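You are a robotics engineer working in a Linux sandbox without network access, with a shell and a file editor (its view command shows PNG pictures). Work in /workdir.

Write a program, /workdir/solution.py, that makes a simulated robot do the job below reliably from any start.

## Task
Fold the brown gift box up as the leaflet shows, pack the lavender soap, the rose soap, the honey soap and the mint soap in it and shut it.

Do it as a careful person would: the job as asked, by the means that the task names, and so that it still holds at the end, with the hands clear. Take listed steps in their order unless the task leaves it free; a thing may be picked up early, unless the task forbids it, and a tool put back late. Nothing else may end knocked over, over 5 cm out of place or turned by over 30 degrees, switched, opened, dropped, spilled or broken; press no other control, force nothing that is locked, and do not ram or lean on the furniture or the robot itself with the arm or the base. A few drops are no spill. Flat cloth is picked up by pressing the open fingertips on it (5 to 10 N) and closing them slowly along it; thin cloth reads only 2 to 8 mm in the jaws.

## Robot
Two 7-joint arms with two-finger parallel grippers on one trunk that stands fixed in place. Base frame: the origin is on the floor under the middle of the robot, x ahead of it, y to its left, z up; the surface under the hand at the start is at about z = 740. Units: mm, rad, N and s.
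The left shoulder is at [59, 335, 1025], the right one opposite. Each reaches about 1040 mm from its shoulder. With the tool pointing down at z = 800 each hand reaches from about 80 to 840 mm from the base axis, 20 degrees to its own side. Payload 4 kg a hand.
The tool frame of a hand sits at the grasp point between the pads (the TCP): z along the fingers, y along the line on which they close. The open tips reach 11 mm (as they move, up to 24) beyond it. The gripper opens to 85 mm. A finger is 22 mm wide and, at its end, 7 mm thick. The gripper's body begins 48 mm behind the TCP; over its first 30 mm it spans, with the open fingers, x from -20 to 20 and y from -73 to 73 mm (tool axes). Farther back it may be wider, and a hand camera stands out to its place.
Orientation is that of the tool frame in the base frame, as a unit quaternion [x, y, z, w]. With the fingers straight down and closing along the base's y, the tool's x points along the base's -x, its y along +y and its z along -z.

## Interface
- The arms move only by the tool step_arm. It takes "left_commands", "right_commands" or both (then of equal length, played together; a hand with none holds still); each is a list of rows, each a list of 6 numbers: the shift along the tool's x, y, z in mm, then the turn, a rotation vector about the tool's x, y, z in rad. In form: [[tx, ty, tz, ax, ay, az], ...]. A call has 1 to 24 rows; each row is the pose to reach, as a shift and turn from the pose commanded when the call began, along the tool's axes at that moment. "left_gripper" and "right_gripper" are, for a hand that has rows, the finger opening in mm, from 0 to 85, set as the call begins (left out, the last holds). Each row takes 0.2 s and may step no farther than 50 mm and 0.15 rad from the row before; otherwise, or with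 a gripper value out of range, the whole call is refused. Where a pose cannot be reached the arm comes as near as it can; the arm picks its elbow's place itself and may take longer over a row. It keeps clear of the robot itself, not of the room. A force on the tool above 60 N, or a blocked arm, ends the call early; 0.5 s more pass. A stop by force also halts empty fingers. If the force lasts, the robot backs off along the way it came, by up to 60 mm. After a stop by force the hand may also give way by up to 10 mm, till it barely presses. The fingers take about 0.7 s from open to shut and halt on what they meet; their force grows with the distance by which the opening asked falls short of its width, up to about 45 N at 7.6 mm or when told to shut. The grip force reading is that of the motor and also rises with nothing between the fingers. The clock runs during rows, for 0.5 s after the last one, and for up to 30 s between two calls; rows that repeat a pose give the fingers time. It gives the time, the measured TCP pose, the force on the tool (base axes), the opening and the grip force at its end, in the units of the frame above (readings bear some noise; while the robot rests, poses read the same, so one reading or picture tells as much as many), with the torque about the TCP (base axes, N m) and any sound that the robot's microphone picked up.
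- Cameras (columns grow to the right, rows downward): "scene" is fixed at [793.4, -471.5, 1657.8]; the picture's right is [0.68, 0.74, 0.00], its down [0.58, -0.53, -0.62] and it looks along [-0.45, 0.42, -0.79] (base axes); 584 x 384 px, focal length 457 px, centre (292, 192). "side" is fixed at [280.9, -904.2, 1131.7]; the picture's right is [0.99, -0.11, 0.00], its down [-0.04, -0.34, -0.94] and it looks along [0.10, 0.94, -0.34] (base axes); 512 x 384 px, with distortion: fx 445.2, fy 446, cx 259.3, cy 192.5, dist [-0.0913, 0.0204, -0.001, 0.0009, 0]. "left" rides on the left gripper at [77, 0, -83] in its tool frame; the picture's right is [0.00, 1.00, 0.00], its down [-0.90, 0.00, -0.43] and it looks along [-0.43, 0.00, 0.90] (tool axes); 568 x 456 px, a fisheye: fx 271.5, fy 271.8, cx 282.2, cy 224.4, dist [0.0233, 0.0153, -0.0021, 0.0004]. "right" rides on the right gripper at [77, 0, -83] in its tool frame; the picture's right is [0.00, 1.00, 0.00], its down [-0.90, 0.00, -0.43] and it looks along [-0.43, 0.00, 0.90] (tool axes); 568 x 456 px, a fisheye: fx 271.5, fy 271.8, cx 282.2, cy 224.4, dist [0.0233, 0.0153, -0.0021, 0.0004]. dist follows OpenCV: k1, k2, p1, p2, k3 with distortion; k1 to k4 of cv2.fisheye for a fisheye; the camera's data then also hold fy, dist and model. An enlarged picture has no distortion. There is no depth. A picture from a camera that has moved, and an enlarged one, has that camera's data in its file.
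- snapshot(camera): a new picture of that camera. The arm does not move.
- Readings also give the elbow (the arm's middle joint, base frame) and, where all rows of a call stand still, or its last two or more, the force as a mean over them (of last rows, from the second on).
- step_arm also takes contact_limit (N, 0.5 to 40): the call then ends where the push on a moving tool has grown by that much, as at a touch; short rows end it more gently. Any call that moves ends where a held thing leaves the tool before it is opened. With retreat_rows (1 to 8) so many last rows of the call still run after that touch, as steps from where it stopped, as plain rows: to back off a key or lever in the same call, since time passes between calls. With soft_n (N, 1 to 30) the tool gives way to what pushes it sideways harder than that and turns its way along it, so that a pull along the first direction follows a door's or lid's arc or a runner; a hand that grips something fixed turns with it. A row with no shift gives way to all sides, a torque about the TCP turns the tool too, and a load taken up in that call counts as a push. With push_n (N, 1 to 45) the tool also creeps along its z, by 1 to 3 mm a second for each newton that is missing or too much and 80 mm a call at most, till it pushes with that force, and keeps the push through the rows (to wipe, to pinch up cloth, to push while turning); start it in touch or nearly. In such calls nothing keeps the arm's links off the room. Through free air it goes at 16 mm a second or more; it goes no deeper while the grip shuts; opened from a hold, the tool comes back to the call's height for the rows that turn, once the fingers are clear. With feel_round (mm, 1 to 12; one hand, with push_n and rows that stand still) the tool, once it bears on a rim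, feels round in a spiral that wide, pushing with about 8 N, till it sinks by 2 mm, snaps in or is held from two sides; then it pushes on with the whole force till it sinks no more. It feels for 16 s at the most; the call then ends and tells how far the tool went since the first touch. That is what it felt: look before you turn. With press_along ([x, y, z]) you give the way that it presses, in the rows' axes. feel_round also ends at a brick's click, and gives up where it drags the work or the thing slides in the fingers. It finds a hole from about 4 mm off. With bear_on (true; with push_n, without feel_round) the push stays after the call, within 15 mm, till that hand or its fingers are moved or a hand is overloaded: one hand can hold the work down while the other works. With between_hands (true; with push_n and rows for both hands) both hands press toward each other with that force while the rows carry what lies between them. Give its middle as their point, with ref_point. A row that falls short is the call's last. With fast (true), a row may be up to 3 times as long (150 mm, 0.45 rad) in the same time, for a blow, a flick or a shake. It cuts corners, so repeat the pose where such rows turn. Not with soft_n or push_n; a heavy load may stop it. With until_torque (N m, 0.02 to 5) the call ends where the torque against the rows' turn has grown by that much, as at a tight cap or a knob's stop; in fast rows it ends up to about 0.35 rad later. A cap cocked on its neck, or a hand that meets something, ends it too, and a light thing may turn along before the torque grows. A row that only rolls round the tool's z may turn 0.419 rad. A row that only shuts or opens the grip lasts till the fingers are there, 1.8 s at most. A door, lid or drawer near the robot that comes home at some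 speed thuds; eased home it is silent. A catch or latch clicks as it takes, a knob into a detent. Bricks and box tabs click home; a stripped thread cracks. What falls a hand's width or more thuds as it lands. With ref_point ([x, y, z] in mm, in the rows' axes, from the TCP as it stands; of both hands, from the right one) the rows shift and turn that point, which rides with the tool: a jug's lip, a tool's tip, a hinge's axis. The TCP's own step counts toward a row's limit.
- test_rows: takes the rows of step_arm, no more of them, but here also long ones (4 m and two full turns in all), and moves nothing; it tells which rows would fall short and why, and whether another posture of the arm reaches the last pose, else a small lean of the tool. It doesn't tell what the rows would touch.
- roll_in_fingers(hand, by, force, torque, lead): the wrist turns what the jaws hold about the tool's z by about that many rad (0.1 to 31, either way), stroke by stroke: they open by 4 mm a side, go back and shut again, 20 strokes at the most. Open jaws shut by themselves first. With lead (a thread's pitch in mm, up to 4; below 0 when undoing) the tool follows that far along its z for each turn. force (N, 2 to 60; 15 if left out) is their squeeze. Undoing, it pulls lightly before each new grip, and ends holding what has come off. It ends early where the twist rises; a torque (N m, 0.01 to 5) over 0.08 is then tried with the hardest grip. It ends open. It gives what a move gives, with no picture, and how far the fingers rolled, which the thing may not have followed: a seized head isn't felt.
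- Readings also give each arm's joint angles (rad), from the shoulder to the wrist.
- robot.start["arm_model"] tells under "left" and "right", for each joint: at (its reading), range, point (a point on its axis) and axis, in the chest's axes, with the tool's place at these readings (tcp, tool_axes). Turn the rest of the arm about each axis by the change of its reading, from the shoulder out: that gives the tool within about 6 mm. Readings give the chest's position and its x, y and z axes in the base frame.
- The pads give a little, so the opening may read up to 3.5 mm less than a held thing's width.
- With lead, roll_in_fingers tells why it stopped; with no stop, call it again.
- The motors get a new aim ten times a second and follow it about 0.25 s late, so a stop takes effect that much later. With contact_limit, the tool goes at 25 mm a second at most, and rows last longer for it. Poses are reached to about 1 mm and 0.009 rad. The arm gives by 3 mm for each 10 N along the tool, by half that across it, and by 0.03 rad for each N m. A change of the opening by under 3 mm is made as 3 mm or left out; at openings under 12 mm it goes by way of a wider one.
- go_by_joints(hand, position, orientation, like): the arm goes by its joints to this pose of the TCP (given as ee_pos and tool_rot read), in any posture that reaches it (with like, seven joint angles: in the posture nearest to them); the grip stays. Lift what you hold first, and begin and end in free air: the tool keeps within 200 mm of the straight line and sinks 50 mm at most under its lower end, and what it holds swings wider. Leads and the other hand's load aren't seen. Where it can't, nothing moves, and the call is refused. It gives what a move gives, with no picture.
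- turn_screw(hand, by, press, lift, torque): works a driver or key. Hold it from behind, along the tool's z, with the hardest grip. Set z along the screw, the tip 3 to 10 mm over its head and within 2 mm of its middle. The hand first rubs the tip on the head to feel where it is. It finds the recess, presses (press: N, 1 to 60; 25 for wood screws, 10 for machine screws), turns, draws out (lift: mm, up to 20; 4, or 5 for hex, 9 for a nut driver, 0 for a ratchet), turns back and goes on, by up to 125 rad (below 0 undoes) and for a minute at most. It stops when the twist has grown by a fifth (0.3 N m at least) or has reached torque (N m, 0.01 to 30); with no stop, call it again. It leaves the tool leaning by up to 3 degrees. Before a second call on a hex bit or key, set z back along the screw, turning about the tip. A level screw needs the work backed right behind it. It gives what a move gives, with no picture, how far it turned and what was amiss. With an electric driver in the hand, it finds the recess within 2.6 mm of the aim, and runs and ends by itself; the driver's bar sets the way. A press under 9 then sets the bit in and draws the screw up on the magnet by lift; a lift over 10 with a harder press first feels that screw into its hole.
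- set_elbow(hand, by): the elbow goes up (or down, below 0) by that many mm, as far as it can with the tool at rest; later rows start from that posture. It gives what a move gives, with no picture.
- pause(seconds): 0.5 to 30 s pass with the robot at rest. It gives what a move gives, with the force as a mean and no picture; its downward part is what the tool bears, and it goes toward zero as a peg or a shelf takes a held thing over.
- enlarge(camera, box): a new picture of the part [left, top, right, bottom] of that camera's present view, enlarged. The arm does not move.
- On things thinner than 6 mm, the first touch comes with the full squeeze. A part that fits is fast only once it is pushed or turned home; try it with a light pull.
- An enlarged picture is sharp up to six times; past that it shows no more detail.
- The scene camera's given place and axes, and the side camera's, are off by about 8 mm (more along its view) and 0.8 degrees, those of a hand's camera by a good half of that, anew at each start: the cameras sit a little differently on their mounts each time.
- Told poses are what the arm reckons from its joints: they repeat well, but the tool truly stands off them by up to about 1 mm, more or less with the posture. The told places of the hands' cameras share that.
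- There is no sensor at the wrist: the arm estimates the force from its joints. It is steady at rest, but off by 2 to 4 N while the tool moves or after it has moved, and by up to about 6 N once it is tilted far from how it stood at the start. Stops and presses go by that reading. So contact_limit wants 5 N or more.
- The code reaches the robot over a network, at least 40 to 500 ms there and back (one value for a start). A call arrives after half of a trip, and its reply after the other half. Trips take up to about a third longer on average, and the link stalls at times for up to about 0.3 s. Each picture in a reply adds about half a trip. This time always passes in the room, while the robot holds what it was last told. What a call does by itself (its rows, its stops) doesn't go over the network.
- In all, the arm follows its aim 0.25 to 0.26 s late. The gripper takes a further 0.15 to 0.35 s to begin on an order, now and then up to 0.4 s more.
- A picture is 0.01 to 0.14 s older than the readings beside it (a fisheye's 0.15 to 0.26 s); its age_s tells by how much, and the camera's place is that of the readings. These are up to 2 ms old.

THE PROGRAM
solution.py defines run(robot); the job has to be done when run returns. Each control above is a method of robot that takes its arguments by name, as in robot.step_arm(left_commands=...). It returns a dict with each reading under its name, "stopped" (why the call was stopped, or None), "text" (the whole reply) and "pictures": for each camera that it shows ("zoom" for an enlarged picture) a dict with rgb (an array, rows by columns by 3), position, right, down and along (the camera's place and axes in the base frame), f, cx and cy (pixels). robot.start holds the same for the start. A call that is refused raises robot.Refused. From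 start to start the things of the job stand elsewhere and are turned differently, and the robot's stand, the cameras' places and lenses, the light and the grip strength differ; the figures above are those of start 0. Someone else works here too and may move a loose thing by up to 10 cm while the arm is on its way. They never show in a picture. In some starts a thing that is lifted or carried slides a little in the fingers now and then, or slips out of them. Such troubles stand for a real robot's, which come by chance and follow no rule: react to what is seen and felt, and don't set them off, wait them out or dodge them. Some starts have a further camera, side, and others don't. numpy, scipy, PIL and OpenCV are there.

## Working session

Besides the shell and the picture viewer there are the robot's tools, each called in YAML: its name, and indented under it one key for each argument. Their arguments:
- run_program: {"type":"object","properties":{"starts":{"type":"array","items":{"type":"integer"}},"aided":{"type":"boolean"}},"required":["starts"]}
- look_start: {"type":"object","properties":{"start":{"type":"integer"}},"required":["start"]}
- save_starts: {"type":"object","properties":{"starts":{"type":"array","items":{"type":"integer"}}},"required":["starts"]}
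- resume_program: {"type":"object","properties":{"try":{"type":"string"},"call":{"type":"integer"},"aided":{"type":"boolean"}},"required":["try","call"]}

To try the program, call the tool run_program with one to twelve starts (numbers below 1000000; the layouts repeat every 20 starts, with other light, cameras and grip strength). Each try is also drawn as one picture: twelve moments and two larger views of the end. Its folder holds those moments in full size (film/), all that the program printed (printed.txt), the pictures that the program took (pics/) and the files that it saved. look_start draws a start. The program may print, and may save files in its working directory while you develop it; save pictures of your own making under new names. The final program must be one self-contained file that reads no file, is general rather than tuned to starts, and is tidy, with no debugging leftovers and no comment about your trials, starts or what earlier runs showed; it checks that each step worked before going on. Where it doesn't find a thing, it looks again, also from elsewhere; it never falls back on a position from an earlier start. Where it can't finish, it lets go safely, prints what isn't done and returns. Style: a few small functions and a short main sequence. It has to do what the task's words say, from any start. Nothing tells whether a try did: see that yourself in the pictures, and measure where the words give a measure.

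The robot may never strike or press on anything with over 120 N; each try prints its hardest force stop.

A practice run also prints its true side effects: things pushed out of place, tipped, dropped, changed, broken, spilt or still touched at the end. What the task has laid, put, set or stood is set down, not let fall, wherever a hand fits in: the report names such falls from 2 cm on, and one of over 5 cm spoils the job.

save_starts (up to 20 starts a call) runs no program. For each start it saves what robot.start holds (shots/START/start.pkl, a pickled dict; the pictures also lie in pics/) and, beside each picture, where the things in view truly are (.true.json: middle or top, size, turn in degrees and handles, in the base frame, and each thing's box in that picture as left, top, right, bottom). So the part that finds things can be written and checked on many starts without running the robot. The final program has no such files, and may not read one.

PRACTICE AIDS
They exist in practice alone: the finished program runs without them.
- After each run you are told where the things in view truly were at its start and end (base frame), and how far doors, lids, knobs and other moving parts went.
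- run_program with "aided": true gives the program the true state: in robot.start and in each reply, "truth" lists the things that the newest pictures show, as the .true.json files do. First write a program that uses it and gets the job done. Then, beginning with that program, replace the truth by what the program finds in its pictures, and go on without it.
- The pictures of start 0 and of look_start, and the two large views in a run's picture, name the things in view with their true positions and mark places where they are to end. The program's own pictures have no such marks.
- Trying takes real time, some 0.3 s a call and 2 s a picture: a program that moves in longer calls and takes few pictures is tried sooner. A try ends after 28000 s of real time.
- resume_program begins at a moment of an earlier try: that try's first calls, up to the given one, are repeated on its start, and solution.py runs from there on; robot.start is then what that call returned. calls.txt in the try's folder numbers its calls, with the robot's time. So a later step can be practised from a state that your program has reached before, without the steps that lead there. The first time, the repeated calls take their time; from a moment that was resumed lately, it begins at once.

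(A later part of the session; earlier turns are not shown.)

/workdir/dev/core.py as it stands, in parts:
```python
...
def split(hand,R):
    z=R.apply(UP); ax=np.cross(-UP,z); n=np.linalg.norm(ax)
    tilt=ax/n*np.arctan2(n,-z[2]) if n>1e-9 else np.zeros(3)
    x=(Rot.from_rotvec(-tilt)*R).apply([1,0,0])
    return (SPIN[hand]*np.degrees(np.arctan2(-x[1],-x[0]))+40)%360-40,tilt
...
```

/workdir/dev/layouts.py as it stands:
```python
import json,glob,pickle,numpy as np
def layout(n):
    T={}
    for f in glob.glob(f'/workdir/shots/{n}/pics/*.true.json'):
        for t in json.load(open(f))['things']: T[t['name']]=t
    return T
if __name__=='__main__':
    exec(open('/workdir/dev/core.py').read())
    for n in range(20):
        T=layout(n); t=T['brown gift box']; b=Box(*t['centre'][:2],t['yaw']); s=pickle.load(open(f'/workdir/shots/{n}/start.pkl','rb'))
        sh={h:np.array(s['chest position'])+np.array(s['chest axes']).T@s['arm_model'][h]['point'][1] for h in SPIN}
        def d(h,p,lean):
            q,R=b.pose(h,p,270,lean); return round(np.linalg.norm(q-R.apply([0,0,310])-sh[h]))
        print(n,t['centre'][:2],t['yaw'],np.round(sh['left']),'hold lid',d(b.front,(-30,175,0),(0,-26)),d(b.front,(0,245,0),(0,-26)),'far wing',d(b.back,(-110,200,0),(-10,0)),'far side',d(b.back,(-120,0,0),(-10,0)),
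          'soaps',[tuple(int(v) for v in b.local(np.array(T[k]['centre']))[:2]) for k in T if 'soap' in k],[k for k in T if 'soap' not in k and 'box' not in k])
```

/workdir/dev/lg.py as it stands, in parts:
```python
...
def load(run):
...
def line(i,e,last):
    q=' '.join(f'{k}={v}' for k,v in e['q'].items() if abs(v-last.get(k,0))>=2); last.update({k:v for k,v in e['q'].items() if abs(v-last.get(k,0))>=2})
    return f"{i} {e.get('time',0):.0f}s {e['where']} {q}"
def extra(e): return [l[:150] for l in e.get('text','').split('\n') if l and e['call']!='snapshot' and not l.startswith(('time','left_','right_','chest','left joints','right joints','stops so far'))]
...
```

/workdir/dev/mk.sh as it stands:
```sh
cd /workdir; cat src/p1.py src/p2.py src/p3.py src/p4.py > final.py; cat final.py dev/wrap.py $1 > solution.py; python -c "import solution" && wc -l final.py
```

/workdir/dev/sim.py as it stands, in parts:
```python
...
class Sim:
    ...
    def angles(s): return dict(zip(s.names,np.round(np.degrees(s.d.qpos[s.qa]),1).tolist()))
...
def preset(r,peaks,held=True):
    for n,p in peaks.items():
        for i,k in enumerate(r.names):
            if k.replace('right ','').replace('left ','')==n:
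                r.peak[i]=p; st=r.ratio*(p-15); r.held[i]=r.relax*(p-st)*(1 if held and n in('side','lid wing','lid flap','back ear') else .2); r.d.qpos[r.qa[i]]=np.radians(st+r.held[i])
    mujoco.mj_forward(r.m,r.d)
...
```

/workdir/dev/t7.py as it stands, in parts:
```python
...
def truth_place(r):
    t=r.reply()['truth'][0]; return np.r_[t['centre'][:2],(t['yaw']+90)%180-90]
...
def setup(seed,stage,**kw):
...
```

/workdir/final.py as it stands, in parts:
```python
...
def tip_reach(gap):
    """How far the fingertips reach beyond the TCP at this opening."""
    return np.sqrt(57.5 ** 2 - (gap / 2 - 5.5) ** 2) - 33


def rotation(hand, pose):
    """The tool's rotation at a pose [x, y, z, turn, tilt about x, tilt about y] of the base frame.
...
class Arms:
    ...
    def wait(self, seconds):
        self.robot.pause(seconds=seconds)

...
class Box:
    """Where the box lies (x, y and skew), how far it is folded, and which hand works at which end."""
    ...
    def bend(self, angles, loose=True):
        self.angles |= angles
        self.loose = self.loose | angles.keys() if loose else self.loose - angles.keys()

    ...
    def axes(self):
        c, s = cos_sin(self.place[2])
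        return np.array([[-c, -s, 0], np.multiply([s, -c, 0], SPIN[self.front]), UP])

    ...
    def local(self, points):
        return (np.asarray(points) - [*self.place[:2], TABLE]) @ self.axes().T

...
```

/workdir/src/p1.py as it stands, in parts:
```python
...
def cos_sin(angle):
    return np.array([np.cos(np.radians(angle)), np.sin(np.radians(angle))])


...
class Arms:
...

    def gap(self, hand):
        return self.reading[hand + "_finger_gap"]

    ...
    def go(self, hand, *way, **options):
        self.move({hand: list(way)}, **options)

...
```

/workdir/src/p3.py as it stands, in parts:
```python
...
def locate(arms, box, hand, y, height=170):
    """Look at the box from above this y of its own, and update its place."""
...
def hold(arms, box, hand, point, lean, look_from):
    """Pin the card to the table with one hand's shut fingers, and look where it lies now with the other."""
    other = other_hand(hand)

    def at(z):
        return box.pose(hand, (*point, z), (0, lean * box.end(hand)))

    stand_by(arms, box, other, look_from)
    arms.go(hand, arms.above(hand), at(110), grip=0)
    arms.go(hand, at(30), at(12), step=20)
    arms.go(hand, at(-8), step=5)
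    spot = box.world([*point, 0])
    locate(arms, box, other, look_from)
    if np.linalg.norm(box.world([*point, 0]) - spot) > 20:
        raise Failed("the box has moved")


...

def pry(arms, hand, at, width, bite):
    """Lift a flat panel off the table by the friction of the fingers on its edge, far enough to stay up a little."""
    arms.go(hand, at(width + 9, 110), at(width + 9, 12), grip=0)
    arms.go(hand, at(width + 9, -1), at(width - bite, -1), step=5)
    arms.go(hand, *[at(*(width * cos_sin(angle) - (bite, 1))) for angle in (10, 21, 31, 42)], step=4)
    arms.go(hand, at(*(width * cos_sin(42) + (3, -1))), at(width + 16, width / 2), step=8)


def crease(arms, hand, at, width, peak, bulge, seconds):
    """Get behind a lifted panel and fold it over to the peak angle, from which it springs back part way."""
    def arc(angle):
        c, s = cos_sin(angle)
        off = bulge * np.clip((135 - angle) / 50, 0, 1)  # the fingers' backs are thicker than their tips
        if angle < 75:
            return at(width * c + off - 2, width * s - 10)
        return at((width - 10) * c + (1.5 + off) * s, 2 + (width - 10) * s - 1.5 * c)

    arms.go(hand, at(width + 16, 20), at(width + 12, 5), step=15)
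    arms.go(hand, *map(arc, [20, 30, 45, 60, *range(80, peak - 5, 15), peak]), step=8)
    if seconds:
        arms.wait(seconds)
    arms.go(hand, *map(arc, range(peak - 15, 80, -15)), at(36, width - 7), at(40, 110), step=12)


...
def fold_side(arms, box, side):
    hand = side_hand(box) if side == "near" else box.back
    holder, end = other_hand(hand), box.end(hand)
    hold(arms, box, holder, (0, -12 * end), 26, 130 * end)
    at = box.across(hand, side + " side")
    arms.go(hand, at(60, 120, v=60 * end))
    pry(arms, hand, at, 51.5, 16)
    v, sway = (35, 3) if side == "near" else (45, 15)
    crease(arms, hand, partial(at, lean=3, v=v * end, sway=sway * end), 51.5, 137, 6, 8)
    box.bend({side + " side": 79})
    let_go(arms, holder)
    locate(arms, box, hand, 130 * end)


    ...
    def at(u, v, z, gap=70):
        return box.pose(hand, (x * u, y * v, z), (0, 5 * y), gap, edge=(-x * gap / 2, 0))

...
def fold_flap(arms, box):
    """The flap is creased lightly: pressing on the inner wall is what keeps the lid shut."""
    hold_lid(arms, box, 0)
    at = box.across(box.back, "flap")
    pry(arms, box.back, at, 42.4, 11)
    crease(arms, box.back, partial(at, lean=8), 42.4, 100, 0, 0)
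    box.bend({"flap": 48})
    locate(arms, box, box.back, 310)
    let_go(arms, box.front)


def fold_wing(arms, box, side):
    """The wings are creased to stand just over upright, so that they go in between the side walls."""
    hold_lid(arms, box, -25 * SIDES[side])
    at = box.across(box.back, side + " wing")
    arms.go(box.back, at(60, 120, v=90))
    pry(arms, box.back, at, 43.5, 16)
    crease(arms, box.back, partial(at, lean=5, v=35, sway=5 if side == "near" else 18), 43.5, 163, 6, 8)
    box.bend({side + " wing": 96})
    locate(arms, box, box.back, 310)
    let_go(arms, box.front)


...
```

```bash
cd /workdir; for s in 0 9 13; do echo start $s; python dev/lg.py 034_start$s $([ $s = 13 ] && echo 46-66 || echo 31-51); done; cat dev/sim.py
```

```text
start 0
31 46s stand_by:453  | 520 71 -7 [0 2 1] [ 0  1 -1]
32 49s hold:464  | 520 71 -7 [-1  0  1] [-1  1 -1]
33 51s hold:465  | 520 71 -7 [-1  1  3] [-1  1 -1]
34 52s hold:466  | 520 71 -7 [-8  6 30] [-1  1 -1]
35 54s locate:434  | 520 71 -7 [-8  6 30] [2 2 0]
36 55s locate:435  | 520 71 -7 [-8  6 30] [1 2 0]
38 58s fold_side:514  | 520 71 -7 [-8  6 30] [ 2  1 -2]
39 60s pry:481  | 520 71 -7 [-8  6 30] [ 0  2 -2]
40 62s pry:482  | 526 71 -6 [ 0  3 26] [-13   2   4]
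41 65s pry:483 Rs=40 | 528 70 -6 [ 3  2 26] [-11  -1   1]
42 67s pry:484 Rs=15 | 528 70 -6 [ 2  2 26] [0 2 0]
43 70s crease:496  | 528 70 -6 [ 2  2 26] [ 0  1 -1]
44 74s crease:497  | 528 70 -6 [ 2  2 26] [ 0  2 -1]
45 82s crease:499  | 528 70 -6 [ 2  2 26] [ 0  2 -1]
46 86s crease:500  | 528 70 -6 [ 2  2 26] [ 0  0 -1]
47 87s let_go:475  | 523 71 -6 [-2  2  3] [ 0  0 -1]
48 89s let_go:476  | 523 71 -6 [0 0 3] [ 0  1 -1]
49 91s locate:434  | 523 71 -6 [0 0 3] [0 3 0]
50 92s locate:435  | 523 71 -6 [0 0 3] [1 3 0]
start 9
31 57s stand_by:453  | 612 56 -18 [-1  1  0] [-1  0  0]
32 62s hold:464  | 612 56 -18 [0 0 0] [ 0 -2  1]
33 65s hold:465  | 612 56 -18 [1 0 0] [ 0 -2  1]
34 67s hold:466  | 614 57 -18 [0 0 0] [-8 -5 22]
35 68s locate:434  | 614 57 -18 [0 0 0] [-8 -5 22]
36 70s locate:435  | 614 57 -18 [0 0 0] [-8 -5 22]
38 73s fold_side:514  | 614 57 -18 [-1 -1  2] [-7 -5 22]
39 76s pry:481  | 614 57 -18 [1 1 1] [-7 -4 22]
40 78s pry:482  | 620 55 -18 [-12   5   9] [-2 -3 19]
41 82s pry:483  | 624 54 -18 [-1  0  1] [-1 -4 20]
42 85s pry:484  | 623 54 -18 [0 0 0] [-1 -4 20]
43 87s crease:496  | 623 54 -18 [ 0 -1  2] [-1 -4 20]
44 92s crease:497  | 623 55 -18 [0 1 0] [-1 -4 20]
45 100s crease:499  | 623 55 -18 [0 1 0] [-1 -4 20]
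46 104s crease:500  | 623 55 -18 [0 1 1] [-1 -4 20]
47 106s let_go:475  | 617 55 -18 [0 0 1] [-1 -1  1]
48 108s let_go:476  | 617 55 -18 [0 0 1] [-1 -2  1]
49 111s locate:434  | 617 55 -18 [1 0 1] [-1 -2  0]
50 112s locate:435  | 617 55 -18 [1 0 1] [-1 -2  0]
start 13
46 71s stand_by:453  | 482 -54 -24 [ 0  1 -1] [2 0 2]
47 74s hold:464  | 482 -54 -24 [ 0  0 -1] [ 4 -1  1]
48 76s hold:465  | 482 -54 -24 [ 0  0 -1] [4 1 0]
49 77s hold:466  | 482 -54 -24 [ 0  1 -1] [-3 -4 30]
50 79s locate:434  | 482 -54 -24 [ 0  0 -1] [-3 -4 30]
51 80s locate:435  | 482 -54 -24 [-1  0 -1] [-3 -4 30]
53 82s fold_side:514  | 482 -54 -24 [0 0 0] [-2 -4 30]
54 84s pry:481  | 482 -54 -24 [0 0 0] [-2 -4 30]
55 86s pry:482  | 486 -55 -24 [-12   9  10] [ 1 -5 28]
56 89s pry:483  | 490 -56 -25 [ 0  2 -1] [ 4 -6 29]
57 91s pry:484  | 490 -56 -25 [0 0 0] [ 4 -6 29]
58 93s crease:496  | 490 -56 -25 [0 2 2] [ 4 -6 29]
59 97s crease:497  | 490 -56 -25 [0 1 0] [ 4 -5 28]
60 106s crease:499  | 490 -55 -25 [0 1 0] [ 4 -5 28]
61 109s crease:500  | 490 -55 -25 [ 1  0 -1] [ 3 -5 28]
62 110s let_go:475  | 486 -55 -25 [ 1  0 -1] [ 5 -1 -1]
63 112s let_go:476  | 486 -55 -25 [ 1  0 -1] [3 0 0]
64 114s locate:434  | 486 -55 -25 [-1  2 -1] [3 0 1]
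65 115s locate:435  | 486 -55 -25 [-1  2 -1] [ 3 -1  1]
"""Own rough offline model of box + two floating hands, built from measurements. Mimics robot.step_arm."""
import numpy as np, mujoco, cv2
from scipy.spatial.transform import Rotation as Rot
from scipy.spatial import ConvexHull
def tipz(g): return -33+np.sqrt(57.5**2-(g/2-5.5)**2)
def drive(g): return .699-np.arcsin((g/2-5.6)/57.5)
def rect(x0,x1,y0,y1): return [(x0,y0),(x1,y0),(x1,y1),(x0,y1)]
P={'base':(None,None,None,rect(-76.5,76.5,-81.6,81.5),0)}
for s,n in((1,'right'),(-1,'left')):
    m=lambda pts:[(s*x,y) for x,y in pts]
    P[n+' side']=('base',(s*76.5,0),(0,-s),m(rect(76.5,128,-78.3,78.2)),157)
    P[n+' front ear']=(n+' side',(0,-78.3),(-1,0),m([(79.4,-78.3),(125.5,-78.3),(125.5,-119),(115.5,-138.5),(79.4,-138.5)]),46)
    P[n+' back ear']=(n+' side',(0,78.2),(1,0),m([(80,78.2),(125.5,78.2),(125.5,109),(116,129),(80,129)]),46)
P['front wall']=('base',(0,-81.6),(-1,0),rect(-78,78,-132.8,-81.6),153)
P['wall top']=('front wall',(0,-132.8),(-1,0),rect(-73.5,73.5,-139.6,-132.8),147)
P['inner wall']=('wall top',(0,-139.6),(-1,0),[(-73.5,-139.6),(73.5,-139.6),(71,-188.5),(-71,-188.5)],147)
P['back wall']=('base',(0,81.5),(1,0),rect(-76.5,76.5,81.5,132.5),153)
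P['lid']=('back wall',(0,132.5),(1,0),rect(-72.5,72.5,132.5,285.6),145)
for s,n in((1,'right'),(-1,'left')):
    P[n+' lid wing']=('lid',(s*72,0),(0,-s),[(s*x,y) for x,y in[(72,137.5),(80,138.5),(90,144.5),(101,156.5),(109,170),(115.5,184),(115.5,260),(72,277)]],140)
P['lid flap']=('lid',(0,285.6),(1,0),[(-67.5,285.6),(67.5,285.6),(56,328),(-56,328)],135)
def f(v): return ' '.join('%.6g'%x for x in np.ravel(v))
def hand_xml(h,bit,assets):
    c=f'contype="{bit}" conaffinity="1"'
    def mesh(name,pts): assets.append(f'<mesh name="{h}{name}" vertex="{f(np.array(pts)/1e3)}"/>'); return f'<geom name="{h}:{name}" type="mesh" mesh="{h}{name}" {c} mass="0.02"/>'
    bx=lambda x,ys:[(sx*x,y,z) for sx in(-1,1) for y,z in ys]
    x=f'<body name="{h}" gravcomp="1"><freejoint name="{h}"/><inertial pos="0 0 0" mass="2" diaginertia=".02 .02 .02"/>'
    x+=mesh('palm',bx(20,[(-20,-58),(20,-58),(42,-80),(-42,-80)]))
    x+=f'<geom name="{h}:body" type="cylinder" size=".043" fromto="0 0 -.085 0 0 -.14" {c}/><geom name="{h}:wrist" type="cylinder" size=".047" fromto="0 0 -.12 0 0 -.33" {c}/>'
    x+=f'<geom name="{h}:cam" type="box" size=".018 .018 .018" pos=".085 0 -.1" euler="0 -25 0" {c}/><geom name="{h}:vis" type="box" size=".022 .045 .014" pos=".066 0 -.14" {c}/><geom name="{h}:block" type="box" size=".012 .018 .021" pos="-.056 0 -.113" {c}/>'
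    for s in(1,-1):
        m=lambda l:[(s*y,z) for y,z in l]; at=lambda y,z: f'0 {s*y/1e3} {z/1e3}'
        def bar(name,w,t,p,q):
            p,q=np.array(p),np.array(q); d=(q-p)/np.linalg.norm(q-p); n=np.array([d[1],-d[0]])
            return mesh(name,bx(w,m([p-t*n,p+t*n,q-t*n,q+t*n,p-t*d*.8,q+t*d*.8])))
        J=lambda n,rest: f'<joint name="{h}{n}{s}" axis="{s} 0 0" solreflimit="0.003 1" solimplimit="0.99 0.999 0.001" {rest}/>'
        x+=f'<body gravcomp="1" pos="{at(30.6,-83.5)}">'+J('drv','armature="0.005" damping="0.1"')+bar(f'knuckle{s}',9,6.5,(0,0),(31.5,-3.8))
        x+=f'<body gravcomp="1" name="{h}c{s}" pos="{at(31.5,-3.76)}">'+J('cpl','armature="0.001" range="-90 0"')+bar(f'coup{s}',13.5,6,(0,0),(6.1,47.3))+'</body></body>'
        x+=f'<body gravcomp="1" pos="{at(13.2,-77.5)}">'+J('spr','armature="0.001" damping="0.005" stiffness="0.05" springref="150" range="-17 50"')+bar(f'link{s}',19.5,5.5,(0,0),(37,44))
        x+=f'<body gravcomp="1" name="{h}f{s}" pos="{at(55,37.5)}">'+J('fol',f'armature="0.001" range="-50 50" pos="{at(-18,6.5)}"')
        m=lambda l:[(s*(y-25.6),z+51) for y,z in l]
        x+=mesh(f'pad{s}',bx(11,m([(0,0),(6.3,0),(6.3,-37.5),(0,-37.5)])))
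        x+=mesh(f'back{s}',bx(8,m([(6,-6),(11,-6),(13,-9),(13,-37.5),(6,-37.5)])))
        x+=mesh(f'fol{s}',bx(13.5,m([(3,-38),(13,-37),(31,-47),(30,-57),(3,-50)])))+'</body></body>'
    return x+'</body>'
class Refused(Exception): pass
class Sim:
    Refused=Refused
    def __init__(s,ratio=0.545,relax=0.19,my=0.26,mu=0.5,mu_card=0.4,mu_table=0.35,centre=(520,71),yaw=173,soaps=(),err=(0,0,0),latch=True):
        s.ratio,s.relax,s.err,s.latch=ratio,relax,np.array(err,float),latch
        assets=[]
        def body(n):
            par,piv,ax,pts,L=P[n]; k=n.replace(' ','_')
            assets.append(f'<mesh name="{k}" vertex="{f([(x/1e3,y/1e3,z) for x,y in pts for z in(-.0015,.0015)])}"/>')
            x=f'<body name="{n}"'+(f' pos="{centre[0]/1e3} {centre[1]/1e3} .7415" euler="0 0 {yaw}"><freejoint name="box"/>' if par is None else
               f'><joint name="{n}" pos="{piv[0]/1e3} {piv[1]/1e3} 0" axis="{ax[0]} {ax[1]} 0" range="-45 178" armature="2e-5" damping="{0.004*L/157}" frictionloss="{0.012*L/157}"/>')
            x+=f'<geom name="{n}" type="mesh" mesh="{k}" density="170" friction="{mu_card}" contype="1" conaffinity="1"/>'
            return x+''.join(body(c) for c in P if P[c][0]==n)+'</body>'
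        w=body('base')+hand_xml('left',2,assets)+hand_xml('right',4,assets)
        for i,(x,y,a) in enumerate(soaps): w+=f'<body name="soap{i}" pos="{x/1e3} {y/1e3} .7535" euler="0 0 {a}"><freejoint/><geom name="soap{i}" type="box" size=".0275 .02 .0095" mass=".042" friction=".4"/></body>'
        act=''.join(f'<position joint="{h}drv{k}" kp="34" forcerange="-2.5 2.5"/>' for h in('left','right') for k in(1,-1))
        so='solref="0.003 1" solimp="0.99 0.999 0.001"'
        eq=''.join(f'<joint joint1="{h}drv1" joint2="{h}drv-1" {so}/>'+''.join(f'<connect anchor="0 0 0" body1="{h}f{k}" body2="{h}c{k}" {so}/>' for k in(1,-1)) for h in('left','right'))
        pairs=''.join(f'<pair geom1="{h}:pad1" geom2="{h}:pad-1" {so}/>' for h in('left','right'))
        xml=f'''<mujoco><option timestep="0.001" integrator="implicitfast" cone="elliptic" impratio="10"><flag multiccd="enable"/></option>
<default><geom solref="0.003 1" solimp="0.99 0.999 0.0005" friction="{mu}"/></default><asset>{''.join(assets)}</asset>
<worldbody><geom name="table" type="plane" size="2 2 1" pos="0 0 .74" friction="{mu_table}" priority="1"/>{w}</worldbody><actuator>{act}</actuator><equality>{eq}</equality><contact>{pairs}</contact></mujoco>'''
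        s.m=mujoco.MjModel.from_xml_string(xml); s.d=mujoco.MjData(s.m); m,d=s.m,s.d
        s.names=[n for n in P if n!='base']; s.jid=np.array([m.joint(n).id for n in s.names]); s.qa=m.jnt_qposadr[s.jid]
        s.My=np.array([P[n][4] for n in s.names])*my/157; s.peak=np.full(14,15.); s.held=np.zeros(14); s.locked=False
        s.cmd={'left':(np.array([494.,227,1042]),np.diag([-1.,1,-1])),'right':(np.array([530.,-116,1007]),np.diag([-1.,1,-1]))}
        s.gap={'left':85.,'right':85.}; s.gapcmd=dict(s.gap); s.F={h:np.zeros(3) for h in s.cmd}
        for h,(p,R) in s.cmd.items():
            d.joint(h).qpos[:]=np.r_[p/1e3,Rot.from_matrix(R).as_quat(scalar_first=True)]
        s.hb={h:m.body(h).id for h in s.cmd}; s.touch={}; s.clear=99; s.frames=[]; s.maxF=0
        s.hg={h:[g for g in range(m.ngeom) if m.geom(g).name.startswith(h+':')] for h in s.cmd}
        mujoco.mj_forward(m,d); s.start=s.reply()
    def angles(s): return dict(zip(s.names,np.round(np.degrees(s.d.qpos[s.qa]),1).tolist()))
    def crease(s,dt):
        q=np.degrees(s.d.qpos[s.qa]); s.peak=np.maximum(s.peak,q)
        st=s.ratio*(s.peak-15); s.held=np.minimum(s.relax*(s.peak-st)*(s.peak>20),s.held+np.maximum(0,q-st-s.held)*dt/45)
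        s.m.jnt_stiffness[s.jid]=s.My*(.68+.32*np.exp(-np.maximum(0,s.peak-15)/10))/np.radians(s.peak-st); s.m.qpos_spring[s.qa]=np.radians(st+s.held)
        i=[s.names.index(n) for n in('front wall','wall top','inner wall')]
        if s.latch and not s.locked:
            tip=s.d.body('inner wall').xpos+s.d.body('inner wall').xmat.reshape(3,3)@[0,-.1885,0]
            t=s.d.body('base').xmat.reshape(3,3).T@(tip-s.d.body('base').xpos)*1e3
            if t[2]<4 and -78<t[1]<-73 and abs(q[i[0]]-90)<10: s.locked=True; s.sound='click'
        if s.locked: s.m.jnt_stiffness[s.jid[i]]=3; s.m.qpos_spring[s.qa[i]]=np.pi/2
    def tick(s,aim,n=4):
        m,d=s.m,s.d; dt=n*.001
        s.crease(dt)
        for k,h in enumerate(s.cmd):
            b=s.hb[h]; p,R=aim[h]; v=d.joint(h).qvel; Rc=d.xmat[b].reshape(3,3)
            F=(p+s.err-d.xpos[b]*1e3)*[1.3,1.8,3.3]; s.F[h]=-F; s.maxF=max(s.maxF,np.linalg.norm(F) if np.linalg.norm(v[:3])<.005 else 0)
            E=R@Rc.T; w=.5*np.array([E[2,1]-E[1,2],E[0,2]-E[2,0],E[1,0]-E[0,1]])
            d.xfrc_applied[b]=np.r_[F-v[:3]*[130,130,180],33*w-1.6*(Rc@v[3:])]
            s.gap[h]+=np.clip(s.gapcmd[h]-s.gap[h],-121*dt,121*dt)
            d.ctrl[2*k:2*k+2]=drive(s.gap[h]) if s.gap[h]>0 else .88
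        mujoco.mj_step(m,d,n)
    def watch(s):
        m,d=s.m,s.d
        for i,c in enumerate(d.contact):
            a,b=sorted([m.geom(c.geom1).name,m.geom(c.geom2).name],key=lambda n:':' not in n)
            if ':' in a and ':' not in b:
                fo=np.zeros(6); mujoco.mj_contactForce(m,d,i,fo); key=a.rstrip('-1')+'>'+b
                if fo[0]>0.2: s.touch[key]=max(s.touch.get(key,0),round(fo[0]))
        for a in s.hg['left']:
            near=np.linalg.norm(d.geom_xpos[s.hg['right']]-d.geom_xpos[a],axis=1)-m.geom_rbound[s.hg['right']]-m.geom_rbound[a]<s.clear/1e3
            for b in np.array(s.hg['right'])[near]:
                x=mujoco.mj_geomDistance(m,d,a,b,.1,None)*1e3
                if x<s.clear and x!=0: s.clear=x; s.pair=(m.geom(a).name,m.geom(b).name)
    def wait(s,t):
        for i in range(int(t/.004)):
            s.tick(s.cmd)
            if i%50==0: s.watch()
    def step_arm(s,left_commands=None,right_commands=None,left_gripper=None,right_gripper=None):
        rows={h:np.array([[0]*6]+r,float) for h,r in(('left',left_commands),('right',right_commands)) if r}
        for h,g in(('left',left_gripper),('right',right_gripper)):
            if g is not None: s.gapcmd[h]=g
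        for r in rows.values():
            assert len(r)<=25 and np.linalg.norm(np.diff(r[:,:3],axis=0),axis=1).max()<=50
        base=dict(s.cmd); s.sound=None
        for i in range(len(next(iter(rows.values())))-1):
            seg={}
            for h,r in rows.items():
                p,R=base[h]; Ra,Rb=[Rot.from_matrix(R)*Rot.from_rotvec(r[j,3:]) for j in(i,i+1)]; rv=(Ra.inv()*Rb).as_rotvec(); assert np.linalg.norm(rv)<=.1501
                u=np.arange(1,51)[:,None]/50; seg[h]=(p+(r[i,:3]+u*(r[i+1,:3]-r[i,:3]))@R.T,(Ra*Rot.from_rotvec(u*rv)).as_matrix())
            for k in range(50):
                for h in seg: s.cmd[h]=(seg[h][0][k],seg[h][1][k])
                s.tick(s.cmd)
                if k%25==0: s.watch()
        s.wait(.6); return s.reply()
    def pause(s,seconds): s.sound=None; s.wait(seconds); return s.reply()
    def reply(s):
        d=s.d; r={'stopped':None,'text':'sound: click' if getattr(s,'sound',None) else '','pictures':{},'time':d.time}
        for h,b in s.hb.items():
            r[h+'_ee_pos']=d.xpos[b]*1e3-s.err; r[h+'_tool_rot']=Rot.from_matrix(d.xmat[b].reshape(3,3)).as_quat(); r[h+'_ft_force']=s.F[h]
            r[h+'_finger_gap']=2*(5.6+57.5*np.sin(.699-d.joint(f'{h}drv1').qpos[0]))
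        R=d.body('base').xmat.reshape(3,3)
        r['truth']=[{'name':'brown gift box','centre':np.round(d.body('base').xpos*1e3,1).tolist(),'yaw':round(float(np.degrees(np.arctan2(R[1,0],R[0,0]))),1),'tilt':round(float(np.degrees(np.arccos(min(1,R[2,2])))),1)}]+[{'name':'brown gift box '+n,'now':a} for n,a in s.angles().items()]
        return r
    def curl(s,h): return max(-np.degrees(s.d.joint(f'{h}cpl{k}').qpos[0]) for k in(1,-1))
    def report(s):
        t=f"touch {s.touch} clear {s.clear:.0f} {getattr(s,'pair','') if s.clear<30 else ''}"; s.touch={}; s.clear=99; return t
    def draw(s,label='',az=30,el=35,at=(0,40,50),size=(400,320),scale=.85):
        m,d=s.m,s.d; Rb=d.body('base').xmat.reshape(3,3); yaw=np.arctan2(Rb[1,0],Rb[0,0]); a=np.radians(az)+yaw; e=np.radians(el)
        v=np.array([np.cos(a)*np.cos(e),np.sin(a)*np.cos(e),np.sin(e)]); r=np.array([-np.sin(a),np.cos(a),0]); u=np.cross(v,r); C=np.array([r,-u,v])
        o=np.r_[d.body('base').xpos[:2]*1e3,740]+Rot.from_euler('z',yaw).apply(at); im=np.full((size[1],size[0],3),(120,150,130),'u1'); zb=np.full(im.shape[:2],-1e9); ids=np.zeros(im.shape[:2],int)
        for g in range(1,m.ngeom):
            z=m.geom_size[g]; t=m.geom_type[g]
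            if t==7: k=m.geom_dataid[g]; pts=m.mesh_vert[m.mesh_vertadr[k]:][:m.mesh_vertnum[k]]
            elif t==6: pts=np.array([(i,j,k) for i in(-1,1) for j in(-1,1) for k in(-1,1)])*z
            else: pts=np.array([(z[0]*np.cos(w),z[0]*np.sin(w),k*z[1]) for w in np.arange(12)*np.pi/6 for k in(-1,1)])
            q=((pts@d.geom_xmat[g].reshape(3,3).T+d.geom_xpos[g])*1e3-o)@C.T*scale+[size[0]/2,size[1]/2,0]; H=ConvexHull(q); n=m.geom(g).name
            col=np.array((90,90,140) if n.startswith('left:') else (140,90,90) if ':' in n else (230,200,230) if 'soap' in n else (215,170,110))
            for tri,eq in zip(H.simplices,H.equations):
                if eq[2]<1e-3: continue
                mk=np.zeros(im.shape[:2],'u1'); cv2.fillConvexPoly(mk,np.round(q[tri,:2]).astype('i4'),1); y,x=np.nonzero(mk)
                zz=np.clip(-(eq[0]*x+eq[1]*y+eq[3])/eq[2],q[tri,2].min(),q[tri,2].max()); ok=zz>zb[y,x]; y,x=y[ok],x[ok]
                zb[y,x]=zz[ok]; ids[y,x]=g; im[y,x]=col*(.55+.45*abs(eq[:3]@[.4,-.6,.69]))
        im[1:][np.diff(ids,axis=0)!=0]//=2; im[:,1:][np.diff(ids,axis=1)!=0]//=2
        cv2.putText(im,label,(4,14),0,.5,(255,255,255)); s.frames.append(im)
    def save(s,name='pics/t.png',cols=4):
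        fr=s.frames+[0*s.frames[0]]*(-len(s.frames)%cols)
        cv2.imwrite(name,np.vstack([np.hstack(fr[i:i+cols]) for i in range(0,len(fr),cols)])[...,::-1]); s.frames=[]
def snapshot(s,a):
    import copy
    return copy.deepcopy({k:v for k,v in s.__dict__.items() if k not in('m','frames')}),copy.deepcopy({k:v for k,v in a.__dict__.items() if k!='r'})
def restore(s,a,snap):
    import copy
    s.__dict__.update(copy.deepcopy(snap[0])); a.__dict__.update(copy.deepcopy(snap[1]))
def preset(r,peaks,held=True):
    for n,p in peaks.items():
        for i,k in enumerate(r.names):
            if k.replace('right ','').replace('left ','')==n:
                r.peak[i]=p; st=r.ratio*(p-15); r.held[i]=r.relax*(p-st)*(1 if held and n in('side','lid wing','lid flap','back ear') else .2); r.d.qpos[r.qa[i]]=np.radians(st+r.held[i])
    mujoco.mj_forward(r.m,r.d)
def place(r,a,h,pose,gap):
    p,R=pose; r.cmd[h]=(p,R.as_matrix()); a.cmd[h]=pose; r.gap[h]=r.gapcmd[h]=gap
    r.d.joint(h).qpos[:]=np.r_[(p+r.err)/1e3,R.as_quat(scalar_first=True)]
    for k in(1,-1):
        for n,q in(('drv',1),('spr',1),('fol',-1),('cpl',0)): r.d.joint(f'{h}{n}{k}').qpos=q*drive(gap)
    mujoco.mj_forward(r.m,r.d)
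def random_sim(seed,**kw):
    g=np.random.default_rng(seed); u=g.uniform
    k=dict(ratio=u(.47,.62),my=u(.18,.32),mu=u(.45,.8),mu_card=u(.3,.6),mu_table=u(.4,.55),err=(u(-2,2),u(-2,2),u(-1,1)),centre=(450,60),yaw=180); k.update(kw)
    r=Sim(**k); r.My*=u(.98,1.02,14); r.desc=' '.join(f'{a}={np.round(k[a],2)}' for a in('ratio','my','mu','mu_card','err')); return r
```

```bash
cd /workdir; cat > dev/l2.py <<'E'
"""l2.py RUN a-b : fingertip (measured and aimed) in the TRUE box frame"""
import sys; sys.path.insert(0,'dev'); from lg import *
exec(''.join(open(f'src/p{i}.py').read() for i in(1,2)))
L=load(sys.argv[1]); a,b=map(int,sys.argv[2].split('-')); np.set_printoptions(precision=1,suppress=True,linewidth=200); last=dict(L[a-1]['q'])
for i in range(a,min(b+1,len(L)-1)):
    e=L[i]
    if e['call']=='snapshot': continue
    box=Box(e['box'][0],e['place']); out=[]
    for h in (box.front,box.back):
        p=np.array(e[h+'_ee_pos']); R=Rotation.from_quat(e[h+'_tool_rot']); tip=p+R.apply([0,0,tip_reach(e[h+'_finger_gap'])])
        aim=np.array(L[i+1]['aim'][h]); ta=aim[:3]+rotation(h,aim).apply([0,0,tip_reach(e[h+'_finger_gap'])])
        if tip[2]<830: out+=['F' if h==box.front else 'B',box.local(tip),'d',(ta-tip)@box.axes().T,'f',(np.array(e[h+'_ft_force'])@box.axes().T).round().astype(int)]+([f"g{e[h+'_finger_gap']:.0f}"] if e[h+'_finger_gap']>.5 else [])
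    print(line(i,e,last),*(['tilt',e['tilt']] if e.get('tilt') else []),*out,*extra(e))
E
python dev/l2.py 034_start0 34-44;python dev/l2.py 034_start9 34-44; python dev/l2.py 034_start13 49-59
```

```text
34 52s hold:466  F [ -0.4 -10.3   6.1] d [  0.5  -0.3 -14.1] f [ 9 -5 30]
35 54s locate:434  F [ -0.5 -10.3   6.1] d [  0.6  -0.3 -14.1] f [ 9 -5 30]
36 55s locate:435  F [ -0.5 -10.2   6.1] d [  0.7  -0.4 -14.1] f [ 9 -5 30]
38 58s fold_side:514  F [ -0.6 -10.2   6.1] d [  0.8  -0.4 -14.1] f [ 9 -5 30]
39 60s pry:481  F [ -0.7 -10.2   6.1] d [  0.9  -0.4 -14.1] f [ 9 -5 30] B [141.6   3.5  11.7] d [1.4 0.  0.1] f [ 0 -2 -2]
40 62s pry:482  F [  0.4 -10.    6.4] d [  5.5  -0.1 -14.4] f [ 0 -3 26] B [132.8   1.5  -0.2] d [-8.8  0.4 -1. ] f [13 -1  4]
41 65s pry:483 Rs=40 F [  0.8 -11.    6.2] d [  7.2   0.2 -14.2] f [-3 -2 26] B [119.9   1.9  31.9] d [-7.1 -0.6  1.4] f [11  2  1]
42 67s pry:484 Rs=15 F [  0.7 -11.    6.2] d [  7.3   0.2 -14.2] f [-2 -2 26] B [157.3   0.6  25.6] d [ 0.7  0.2 -0. ] f [ 0 -3  0]
43 70s crease:496  F [  0.8 -11.    6.2] d [  7.2   0.2 -14.2] f [-2 -2 26] B [154.2  35.4   4.7] d [ 0.3  0.5 -0.1] f [ 0 -1 -1]
44 74s crease:497  F [  0.8 -11.    6.2] d [  7.2   0.2 -14.2] f [-2 -2 26] B [61.8 37.1 31.1] d [-0.2 -0.3 -0.1] f [ 0 -2 -1]
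34 67s hold:466  B [-0.9 11.7  7.5] d [  1.4   1.4 -15.5] f [ 6  8 22]
35 68s locate:434  B [-0.9 11.7  7.5] d [  1.5   1.5 -15.5] f [ 6  7 22]
36 70s locate:435  B [-1.  11.6  7.5] d [  1.6   1.6 -15.5] f [ 6  7 22]
38 73s fold_side:514  B [-1.2 11.4  7.5] d [  1.7   1.8 -15.5] f [ 5  7 22]
39 76s pry:481  F [142.8  -0.   11.8] d [-0.2  0.4  0. ] f [ 0 -1  1] B [-1.2 11.2  7.6] d [  1.8   2.  -15.6] f [ 5  6 22]
40 78s pry:482  F [131.6   0.2   0.1] d [-7.7 -0.  -1.3] f [13 -1  9] B [ 0.1 11.   7.7] d [  6.8   2.2 -15.7] f [ 1  3 19]
41 82s pry:483  F [115.4   0.6  33.5] d [-0.5 -0.3 -0.2] f [1 0 1] B [ 2.4 11.4  7.6] d [  8.6   2.  -15.6] f [-1  4 20]
42 85s pry:484  F [159.5   0.1  25. ] d [-0.4  0.2  0.6] f [0 0 0] B [ 1.5 11.   7.6] d [  8.6   2.1 -15.6] f [-1  4 20]
43 87s crease:496  F [155.2 -34.8   4.2] d [0.1 0.1 0.4] f [-1  1  2] B [ 1.6 11.1  7.6] d [  8.5   2.  -15.6] f [-1  4 20]
44 92s crease:497  F [ 62.5 -34.4  31. ] d [-0.3  0.1  0. ] f [ 0 -1  0] B [ 1.3 11.9  7.6] d [  8.5   2.1 -15.6] f [ 0  4 20]
49 77s hold:466  F [ -1.4 -10.1   6.6] d [  0.5  -0.5 -14.6] f [ 1 -5 30]
50 79s locate:434  F [ -1.4 -10.1   6.6] d [  0.5  -0.5 -14.6] f [ 1 -5 30]
51 80s locate:435  F [ -1.3 -10.    6.6] d [  0.4  -0.6 -14.6] f [ 1 -5 30]
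53 82s fold_side:514  F [ -1.4 -10.    6.6] d [  0.5  -0.6 -14.6] f [ 0 -5 30]
54 84s pry:481  F [ -1.4 -10.    6.6] d [  0.5  -0.6 -14.6] f [ 1 -5 30] B [142.5   3.4  11.4] d [ 0.  -0.2  0.4] f [0 0 0]
55 86s pry:482  F [ -0.6 -10.2   6.2] d [  3.8  -1.2 -14.2] f [-3 -4 28] B [131.8   3.   -0.2] d [-10.2  -0.6  -1. ] f [15  3 10]
56 89s pry:483  F [  0.7 -10.4   6.6] d [  6.3  -1.8 -14.6] f [-6 -4 29] B [112.3  -0.2  32.7] d [ 0.2 -0.2  0.6] f [ 1  1 -1]
57 91s pry:484  F [  0.8 -10.3   6.6] d [  6.2  -1.9 -14.6] f [-6 -4 29] B [157.9  -0.6  25.6] d [-0.1 -0.4 -0. ] f [1 0 0]
58 93s crease:496  F [  0.8 -10.3   6.6] d [  6.2  -1.9 -14.6] f [-6 -4 29] B [154.1  34.6   3.9] d [ 0.1 -0.6  0.7] f [1 2 2]
59 97s crease:497  F [  0.7 -10.1   6.6] d [  6.3  -2.  -14.6] f [-6 -3 28] B [60.9 36.1 30.9] d [ 0.5 -0.8  0.1] f [0 1 0]
```

```bash
cd /workdir; cat dev/t8.py dev/t9.py; cat dev/v6.py | head -40; ls runs/034_start0 runs/034_start0/film | head -40; cat runs/034_start0/printed.txt | head
```

```text
exec(open('dev/t7.py').read())
import multiprocessing as mp
def trial(seed):
    global raise_back
    r,arms,box=setup(seed,2); log=[]; rb=RB
    def raise_back(*a):
        o=rb(*a); q=r.angles(); log.append((q['back wall'],q['lid'],q['lid flap'])); return o
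    fold_back_wall(arms,box); q=r.angles(); log.append((q['back wall'],q['lid'],q['lid flap']))
    r.report(); fold_flap(arms,box); fold_wing(arms,box,'near'); fold_wing(arms,box,'far'); q=r.angles()
    return seed,log,[q[k] for k in('back wall','lid','lid flap','right lid wing','left lid wing')],truth_place(r),r.report()
RB=raise_back
with mp.Pool(2) as p:
    for l in p.imap(trial,range(6)): print(*l)
exec(open('dev/t7.py').read())
r,arms,box=setup(1,2); S.preset(r,{'back wall':30,'lid flap':100},False); arms.wait(1)
w=r.watch
def watch():
    w(); q=r.angles(); d=r.d; p=d.body('right').xpos*1e3+d.body('right').xmat.reshape(3,3)@[0,0,24.2]
    if p[2]<775: print(box.local(p).round(1).tolist(),q['right lid wing'],q['left lid wing'],r.F['right'],round(r.curl('right')),round(2*(5.6+57.5*np.sin(.699-d.joint('rightdrv1').qpos[0])),1))
for side in SIDES:
    hold_lid(arms,box,-25*SIDES[side]); at=box.across(box.back,side+' wing'); arms.go(box.back,at(60,120,v=90)); width,bite=43.5,16; hand=box.back
    arms.go(hand, at(width + 9, 110), at(width + 9, 12), grip=0)
    arms.go(hand, at(width + 9, -1), at(width - bite, -1), step=5)
    r.watch=watch
    arms.go(hand, *[at(*(width * cos_sin(angle) - (bite, 1))) for angle in (10, 21, 31, 42)], step=4)
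    r.watch=w; arms.go(hand,at(70,40)); let_go(arms,box.front); print()
import pickle,glob,time
from layouts import layout
exec(open('src/p1.py').read()+open('src/p2.py').read())
np.set_printoptions(precision=1,suppress=True,linewidth=200)
bm=best_match
def best_match(chart,grid,shapes,turns):
    m=bm(chart,grid,shapes,turns); c=chart.copy(); c[np.linalg.norm(grid[...,:2]-m[1:3],axis=2)<45]=0
    return (*m,bm(c,grid,shapes,turns)[0])
def report(n,views):
    T=layout(n); grid=table_grid(2.5,height=19); r=[]
    for s in SOAPS:
        m=find_soap(s,views,grid); t=T[s+' soap']; r.append(f"{m[0]:.2f}/{m[4]:.2f} {np.linalg.norm(np.subtract(m[1:3],t['centre'][:2])):3.0f} {(m[3]-t['yaw']+90)%180-90:3.0f} |")
    print(n,*r)
for f in sorted(glob.glob('runs/033*/log.pkl')):
    report(int(f.split('start')[1].split('/')[0]),[View(p,np.zeros(6)) for p,t in pickle.load(open(f,'rb'))])
for n in range(20):
    s=pickle.load(open(f'shots/{n}/start.pkl','rb')); report(n,[View(s['pictures'][h],np.zeros(6)) for h in SPIN])
runs/034_start0:
calls.txt
film
film.png
log.pkl
pics
printed.txt
solution.py

runs/034_start0/film:
00_0s.png
01_11s.png
02_22s.png
03_39s.png
04_52s.png
05_65s.png
06_83s.png
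07_95s.png
08_108s.png
09_128s.png
10_143s.png
11_159s.png
slide: the blank did not follow
slide: the blank did not follow
slide: the blank did not follow
not done: the blank did not follow
```

```bash
cd /workdir; python - <<'E'
import re
s=open('src/p3.py').read()
a=s.index('def pry('); b=s.index('def crease(')
s=s[:a]+'''def pry(arms, hand, at, width):
    """Lift a flat panel off the table by the friction of the fingers on its edge, far enough to stay up a little."""
    arms.go(hand, at(width + 9, 110), at(width + 9, 12), grip=0)
    arms.go(hand, at(width + 9, -1), step=5)
    for u in width - np.arange(13, 32, 3):
        arms.go(hand, at(u, -1), step=5)
        if arms.drag(hand) > 19:
            break
    arc = [(u, -1) + (cos_sin(angle) - (1, 0)) * (width - 13, width - 6) for angle in range(10, 51, 10)]
    arms.go(hand, *[at(*point) for point in arc], step=4)
    arms.go(hand, at(*arc[-1] + (20, 0)), at(width + 16, width / 2), step=8)


'''+s[b:]
s=s.replace("at(width + 12, 5), step=15)","at(width + 12, 3), step=15)")
s=s.replace('''    pry(arms, hand, at, 51.5, 16)
''','''    pry(arms, hand, at, 51.5)
    box.bend({side + " side": 20})
    locate(arms, box, hand, 130 * end)
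    arms.go(hand, at(60, 120, v=60 * end))
''')
s=s.replace('''    pry(arms, box.back, at, 42.4, 11)
''','''    pry(arms, box.back, at, 42.4)
    box.bend({"flap": 20})
    locate(arms, box, box.back, 310)
''')
s=s.replace('''    pry(arms, box.back, at, 43.5, 16)
''','''    pry(arms, box.back, at, 43.5)
    box.bend({side + " wing": 20})
    locate(arms, box, box.back, 310)
    arms.go(box.back, at(60, 120, v=90))
''')
s=s.replace("arms.go(hand, at(-8), step=5)\n    spot","arms.go(hand, at(-10), step=5)\n    spot")
open('src/p3.py','w').write(s)
s=open('src/p1.py').read()
s=s.replace('''    def gap(self, hand):''','''    def drag(self, hand):
        """How hard it pushes sideways."""
        return np.linalg.norm(self.reading[hand + "_ft_force"][:2])

    def gap(self, hand):''')
open('src/p1.py','w').write(s)
E
cat > dev/t10.py <<'E'
exec(open('dev/t7.py').read())
import multiprocessing as mp
PRY=pry
def trial(seed):
    global pry
    r,arms,box=setup(seed,0,mu_table=.25+.04*(seed%5)); log=[]
    def pry(arms,hand,at,width):
        PRY(arms,hand,at,width); q=r.angles(); log.append((round(q['right side']),round(q['left side']),truth_place(r)))
    fold_side(arms,box,'near'); fold_side(arms,box,'far'); q=r.angles()
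    return seed,r.desc[:40],log,[q[k] for k in('right side','left side')],truth_place(r)
with mp.Pool(2) as p:
    for l in p.imap(trial,range(8)): print(*l)
E
time python dev/t10.py
```

```text
0 ratio=0.57 my=0.22 mu=0.46 mu_card=0.3 e [(19, 0, array([455.,  60.,   0.])), (78, 19, array([449.,  60.,   0.]))] [77.8, 77.4] [450.  60.   0.]
1 ratio=0.55 my=0.31 mu=0.5 mu_card=0.58 e [(17, 0, array([452.,  60.,   0.])), (17, 17, array([448.,  60.,  -0.]))] [16.8, 75.9] [448.  60.  -0.]
2 ratio=0.51 my=0.22 mu=0.73 mu_card=0.33  [(16, 0, array([452.,  60.,   0.])), (72, 16, array([450.,  60.,   0.]))] [72.4, 72.4] [449.  60.  -0.]
3 ratio=0.48 my=0.21 mu=0.73 mu_card=0.47  [(15, 0, array([451.,  60.,   0.])), (70, 16, array([450.,  60.,   0.]))] [69.6, 70.1] [450.  60.   0.]
4 ratio=0.61 my=0.25 mu=0.79 mu_card=0.32  [(19, 0, array([450.,  60.,   0.])), (82, 19, array([450.,  60.,   0.]))] [81.6, 82.3] [450.  60.   0.]
5 ratio=0.59 my=0.29 mu=0.63 mu_card=0.39  [(18, 0, array([454.,  60.,   0.])), (80, 18, array([449.,  60.,   0.]))] [79.7, 80.2] [450.  60.  -0.]
6 ratio=0.55 my=0.23 mu=0.58 mu_card=0.41  [(17, 0, array([453.,  60.,   0.])), (76, 17, array([450.,  60.,   0.]))] [76.2, 76.3] [450.  60.   0.]
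7 ratio=0.56 my=0.31 mu=0.72 mu_card=0.37  [(18, 0, array([453.,  60.,   0.])), (77, 18, array([450.,  60.,   0.]))] [77.2, 77.0] [450.  60.   0.]
real	1m24.752s
user	2m42.397s
sys	0m0.139s
```

```bash
cd /workdir; python - <<'E'
s=open('src/p3.py').read()
s=s.replace("for angle in range(10, 51, 10)]","for angle in range(10, 61, 10)]")
s=s.replace("return at(width * c + off - 2, width * s - 10)","return at(width * c + off - 5, max(width * s - 15, 2))")
s=s.replace("at(width + 12, 3), step=15)","at(width + 12, 2), step=15)")
open('src/p3.py','w').write(s)
E
cat > dev/t10.py <<'E'
exec(open('dev/t7.py').read())
import multiprocessing as mp
PRY=pry
def trial(seed):
    global pry
    log=[]
    def pry(arms,hand,at,width):
        PRY(arms,hand,at,width); q=r.angles(); log.append(([round(q[k]) for k in keys],truth_place(r)))
    keys=('right side','left side')
    r,arms,box=setup(seed,0,mu_table=.25+.04*(seed%5)); 
    fold_side(arms,box,'near'); fold_side(arms,box,'far'); q=r.angles(); log.append([q[k] for k in keys])
    keys=('lid flap','right lid wing','left lid wing')
    r,arms,box=setup(seed,2,mu_table=.25+.04*(seed%5)); S.preset(r,{'back wall':30},False); arms.wait(1)
    fold_flap(arms,box); fold_wing(arms,box,'near'); fold_wing(arms,box,'far'); q=r.angles(); log.append([q[k] for k in keys])
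    return seed,r.desc[:28],*log
with mp.Pool(2) as p:
    for l in p.imap(trial,range(8)): print(*l)
E
time python dev/t10.py | sed 's/array//g; s/  */ /g'
```

```text
0 ratio=0.57 my=0.22 mu=0.46 m ([25, 0], ([455., 60., 0.])) ([78, 25], ([449., 60., 0.])) [77.8, 77.4] ([23, 0, 0], ([450., 63., 0.])) ([50, 3, 0], ([454., 62., 1.])) ([50, 4, 22], ([449., 63., 0.])) [49.6, 3.8, 100.0]
1 ratio=0.55 my=0.31 mu=0.5 mu ([22, 0], ([452., 60., 0.])) ([75, 22], ([450., 60., 0.])) [75.4, 75.9] ([22, 0, 0], ([450., 62., -0.])) ([48, 7, 0], ([452., 62., 0.])) ([48, 8, 22], ([449., 62., 0.])) [47.8, 7.4, 98.1]
2 ratio=0.51 my=0.22 mu=0.73 m ([22, 0], ([452., 60., 0.])) ([72, 22], ([450., 60., 0.])) [72.4, 72.4] ([20, 0, 0], ([450., 61., 0.])) ([43, 8, 0], ([451., 61., 0.])) ([43, 14, 21], ([452., 62., -1.])) [43.4, 13.0, 94.4]
3 ratio=0.48 my=0.21 mu=0.73 m ([21, 0], ([451., 60., 0.])) ([70, 21], ([450., 60., 0.])) [69.6, 70.1] ([20, 0, 0], ([450., 61., 0.])) ([43, 7, 0], ([450., 61., 0.])) ([43, 12, 20], ([451., 62., -0.])) [42.7, 12.0, 91.3]
4 ratio=0.61 my=0.25 mu=0.79 m ([25, 0], ([450., 60., 0.])) ([82, 26], ([450., 60., 0.])) [81.7, 82.3] ([25, 0, 0], ([450., 60., 0.])) ([53, 9, 0], ([450., 60., 0.])) ([53, 16, 25], ([458., 62., -2.])) [53.1, 15.7, 106.8]
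5 ratio=0.59 my=0.29 mu=0.63 m ([24, 0], ([454., 60., 0.])) ([80, 24], ([449., 60., 0.])) [79.7, 80.2] ([22, 0, 0], ([450., 62., 0.])) ([49, 8, 0], ([453., 62., 0.])) ([49, 9, 23], ([448., 62., 1.])) [49.4, 8.4, 104.4]
6 ratio=0.55 my=0.23 mu=0.58 m ([23, 0], ([453., 60., 0.])) ([76, 22], ([450., 60., 0.])) [76.2, 76.3] ([22, 0, 0], ([450., 62., 0.])) ([48, 7, 0], ([452., 62., 0.])) ([48, 8, 22], ([449., 62., 0.])) [48.5, 8.0, 99.1]
7 ratio=0.56 my=0.31 mu=0.72 m ([24, 0], ([453., 60., 0.])) ([77, 24], ([450., 60., 0.])) [77.2, 77.0] ([23, 0, 0], ([450., 62., -0.])) ([46, 7, 0], ([451., 61., 0.])) ([46, 8, 23], ([448., 61., 0.])) [45.9, 7.7, 98.7]
real	2m41.641s
user	5m18.551s
sys	0m0.160s
```

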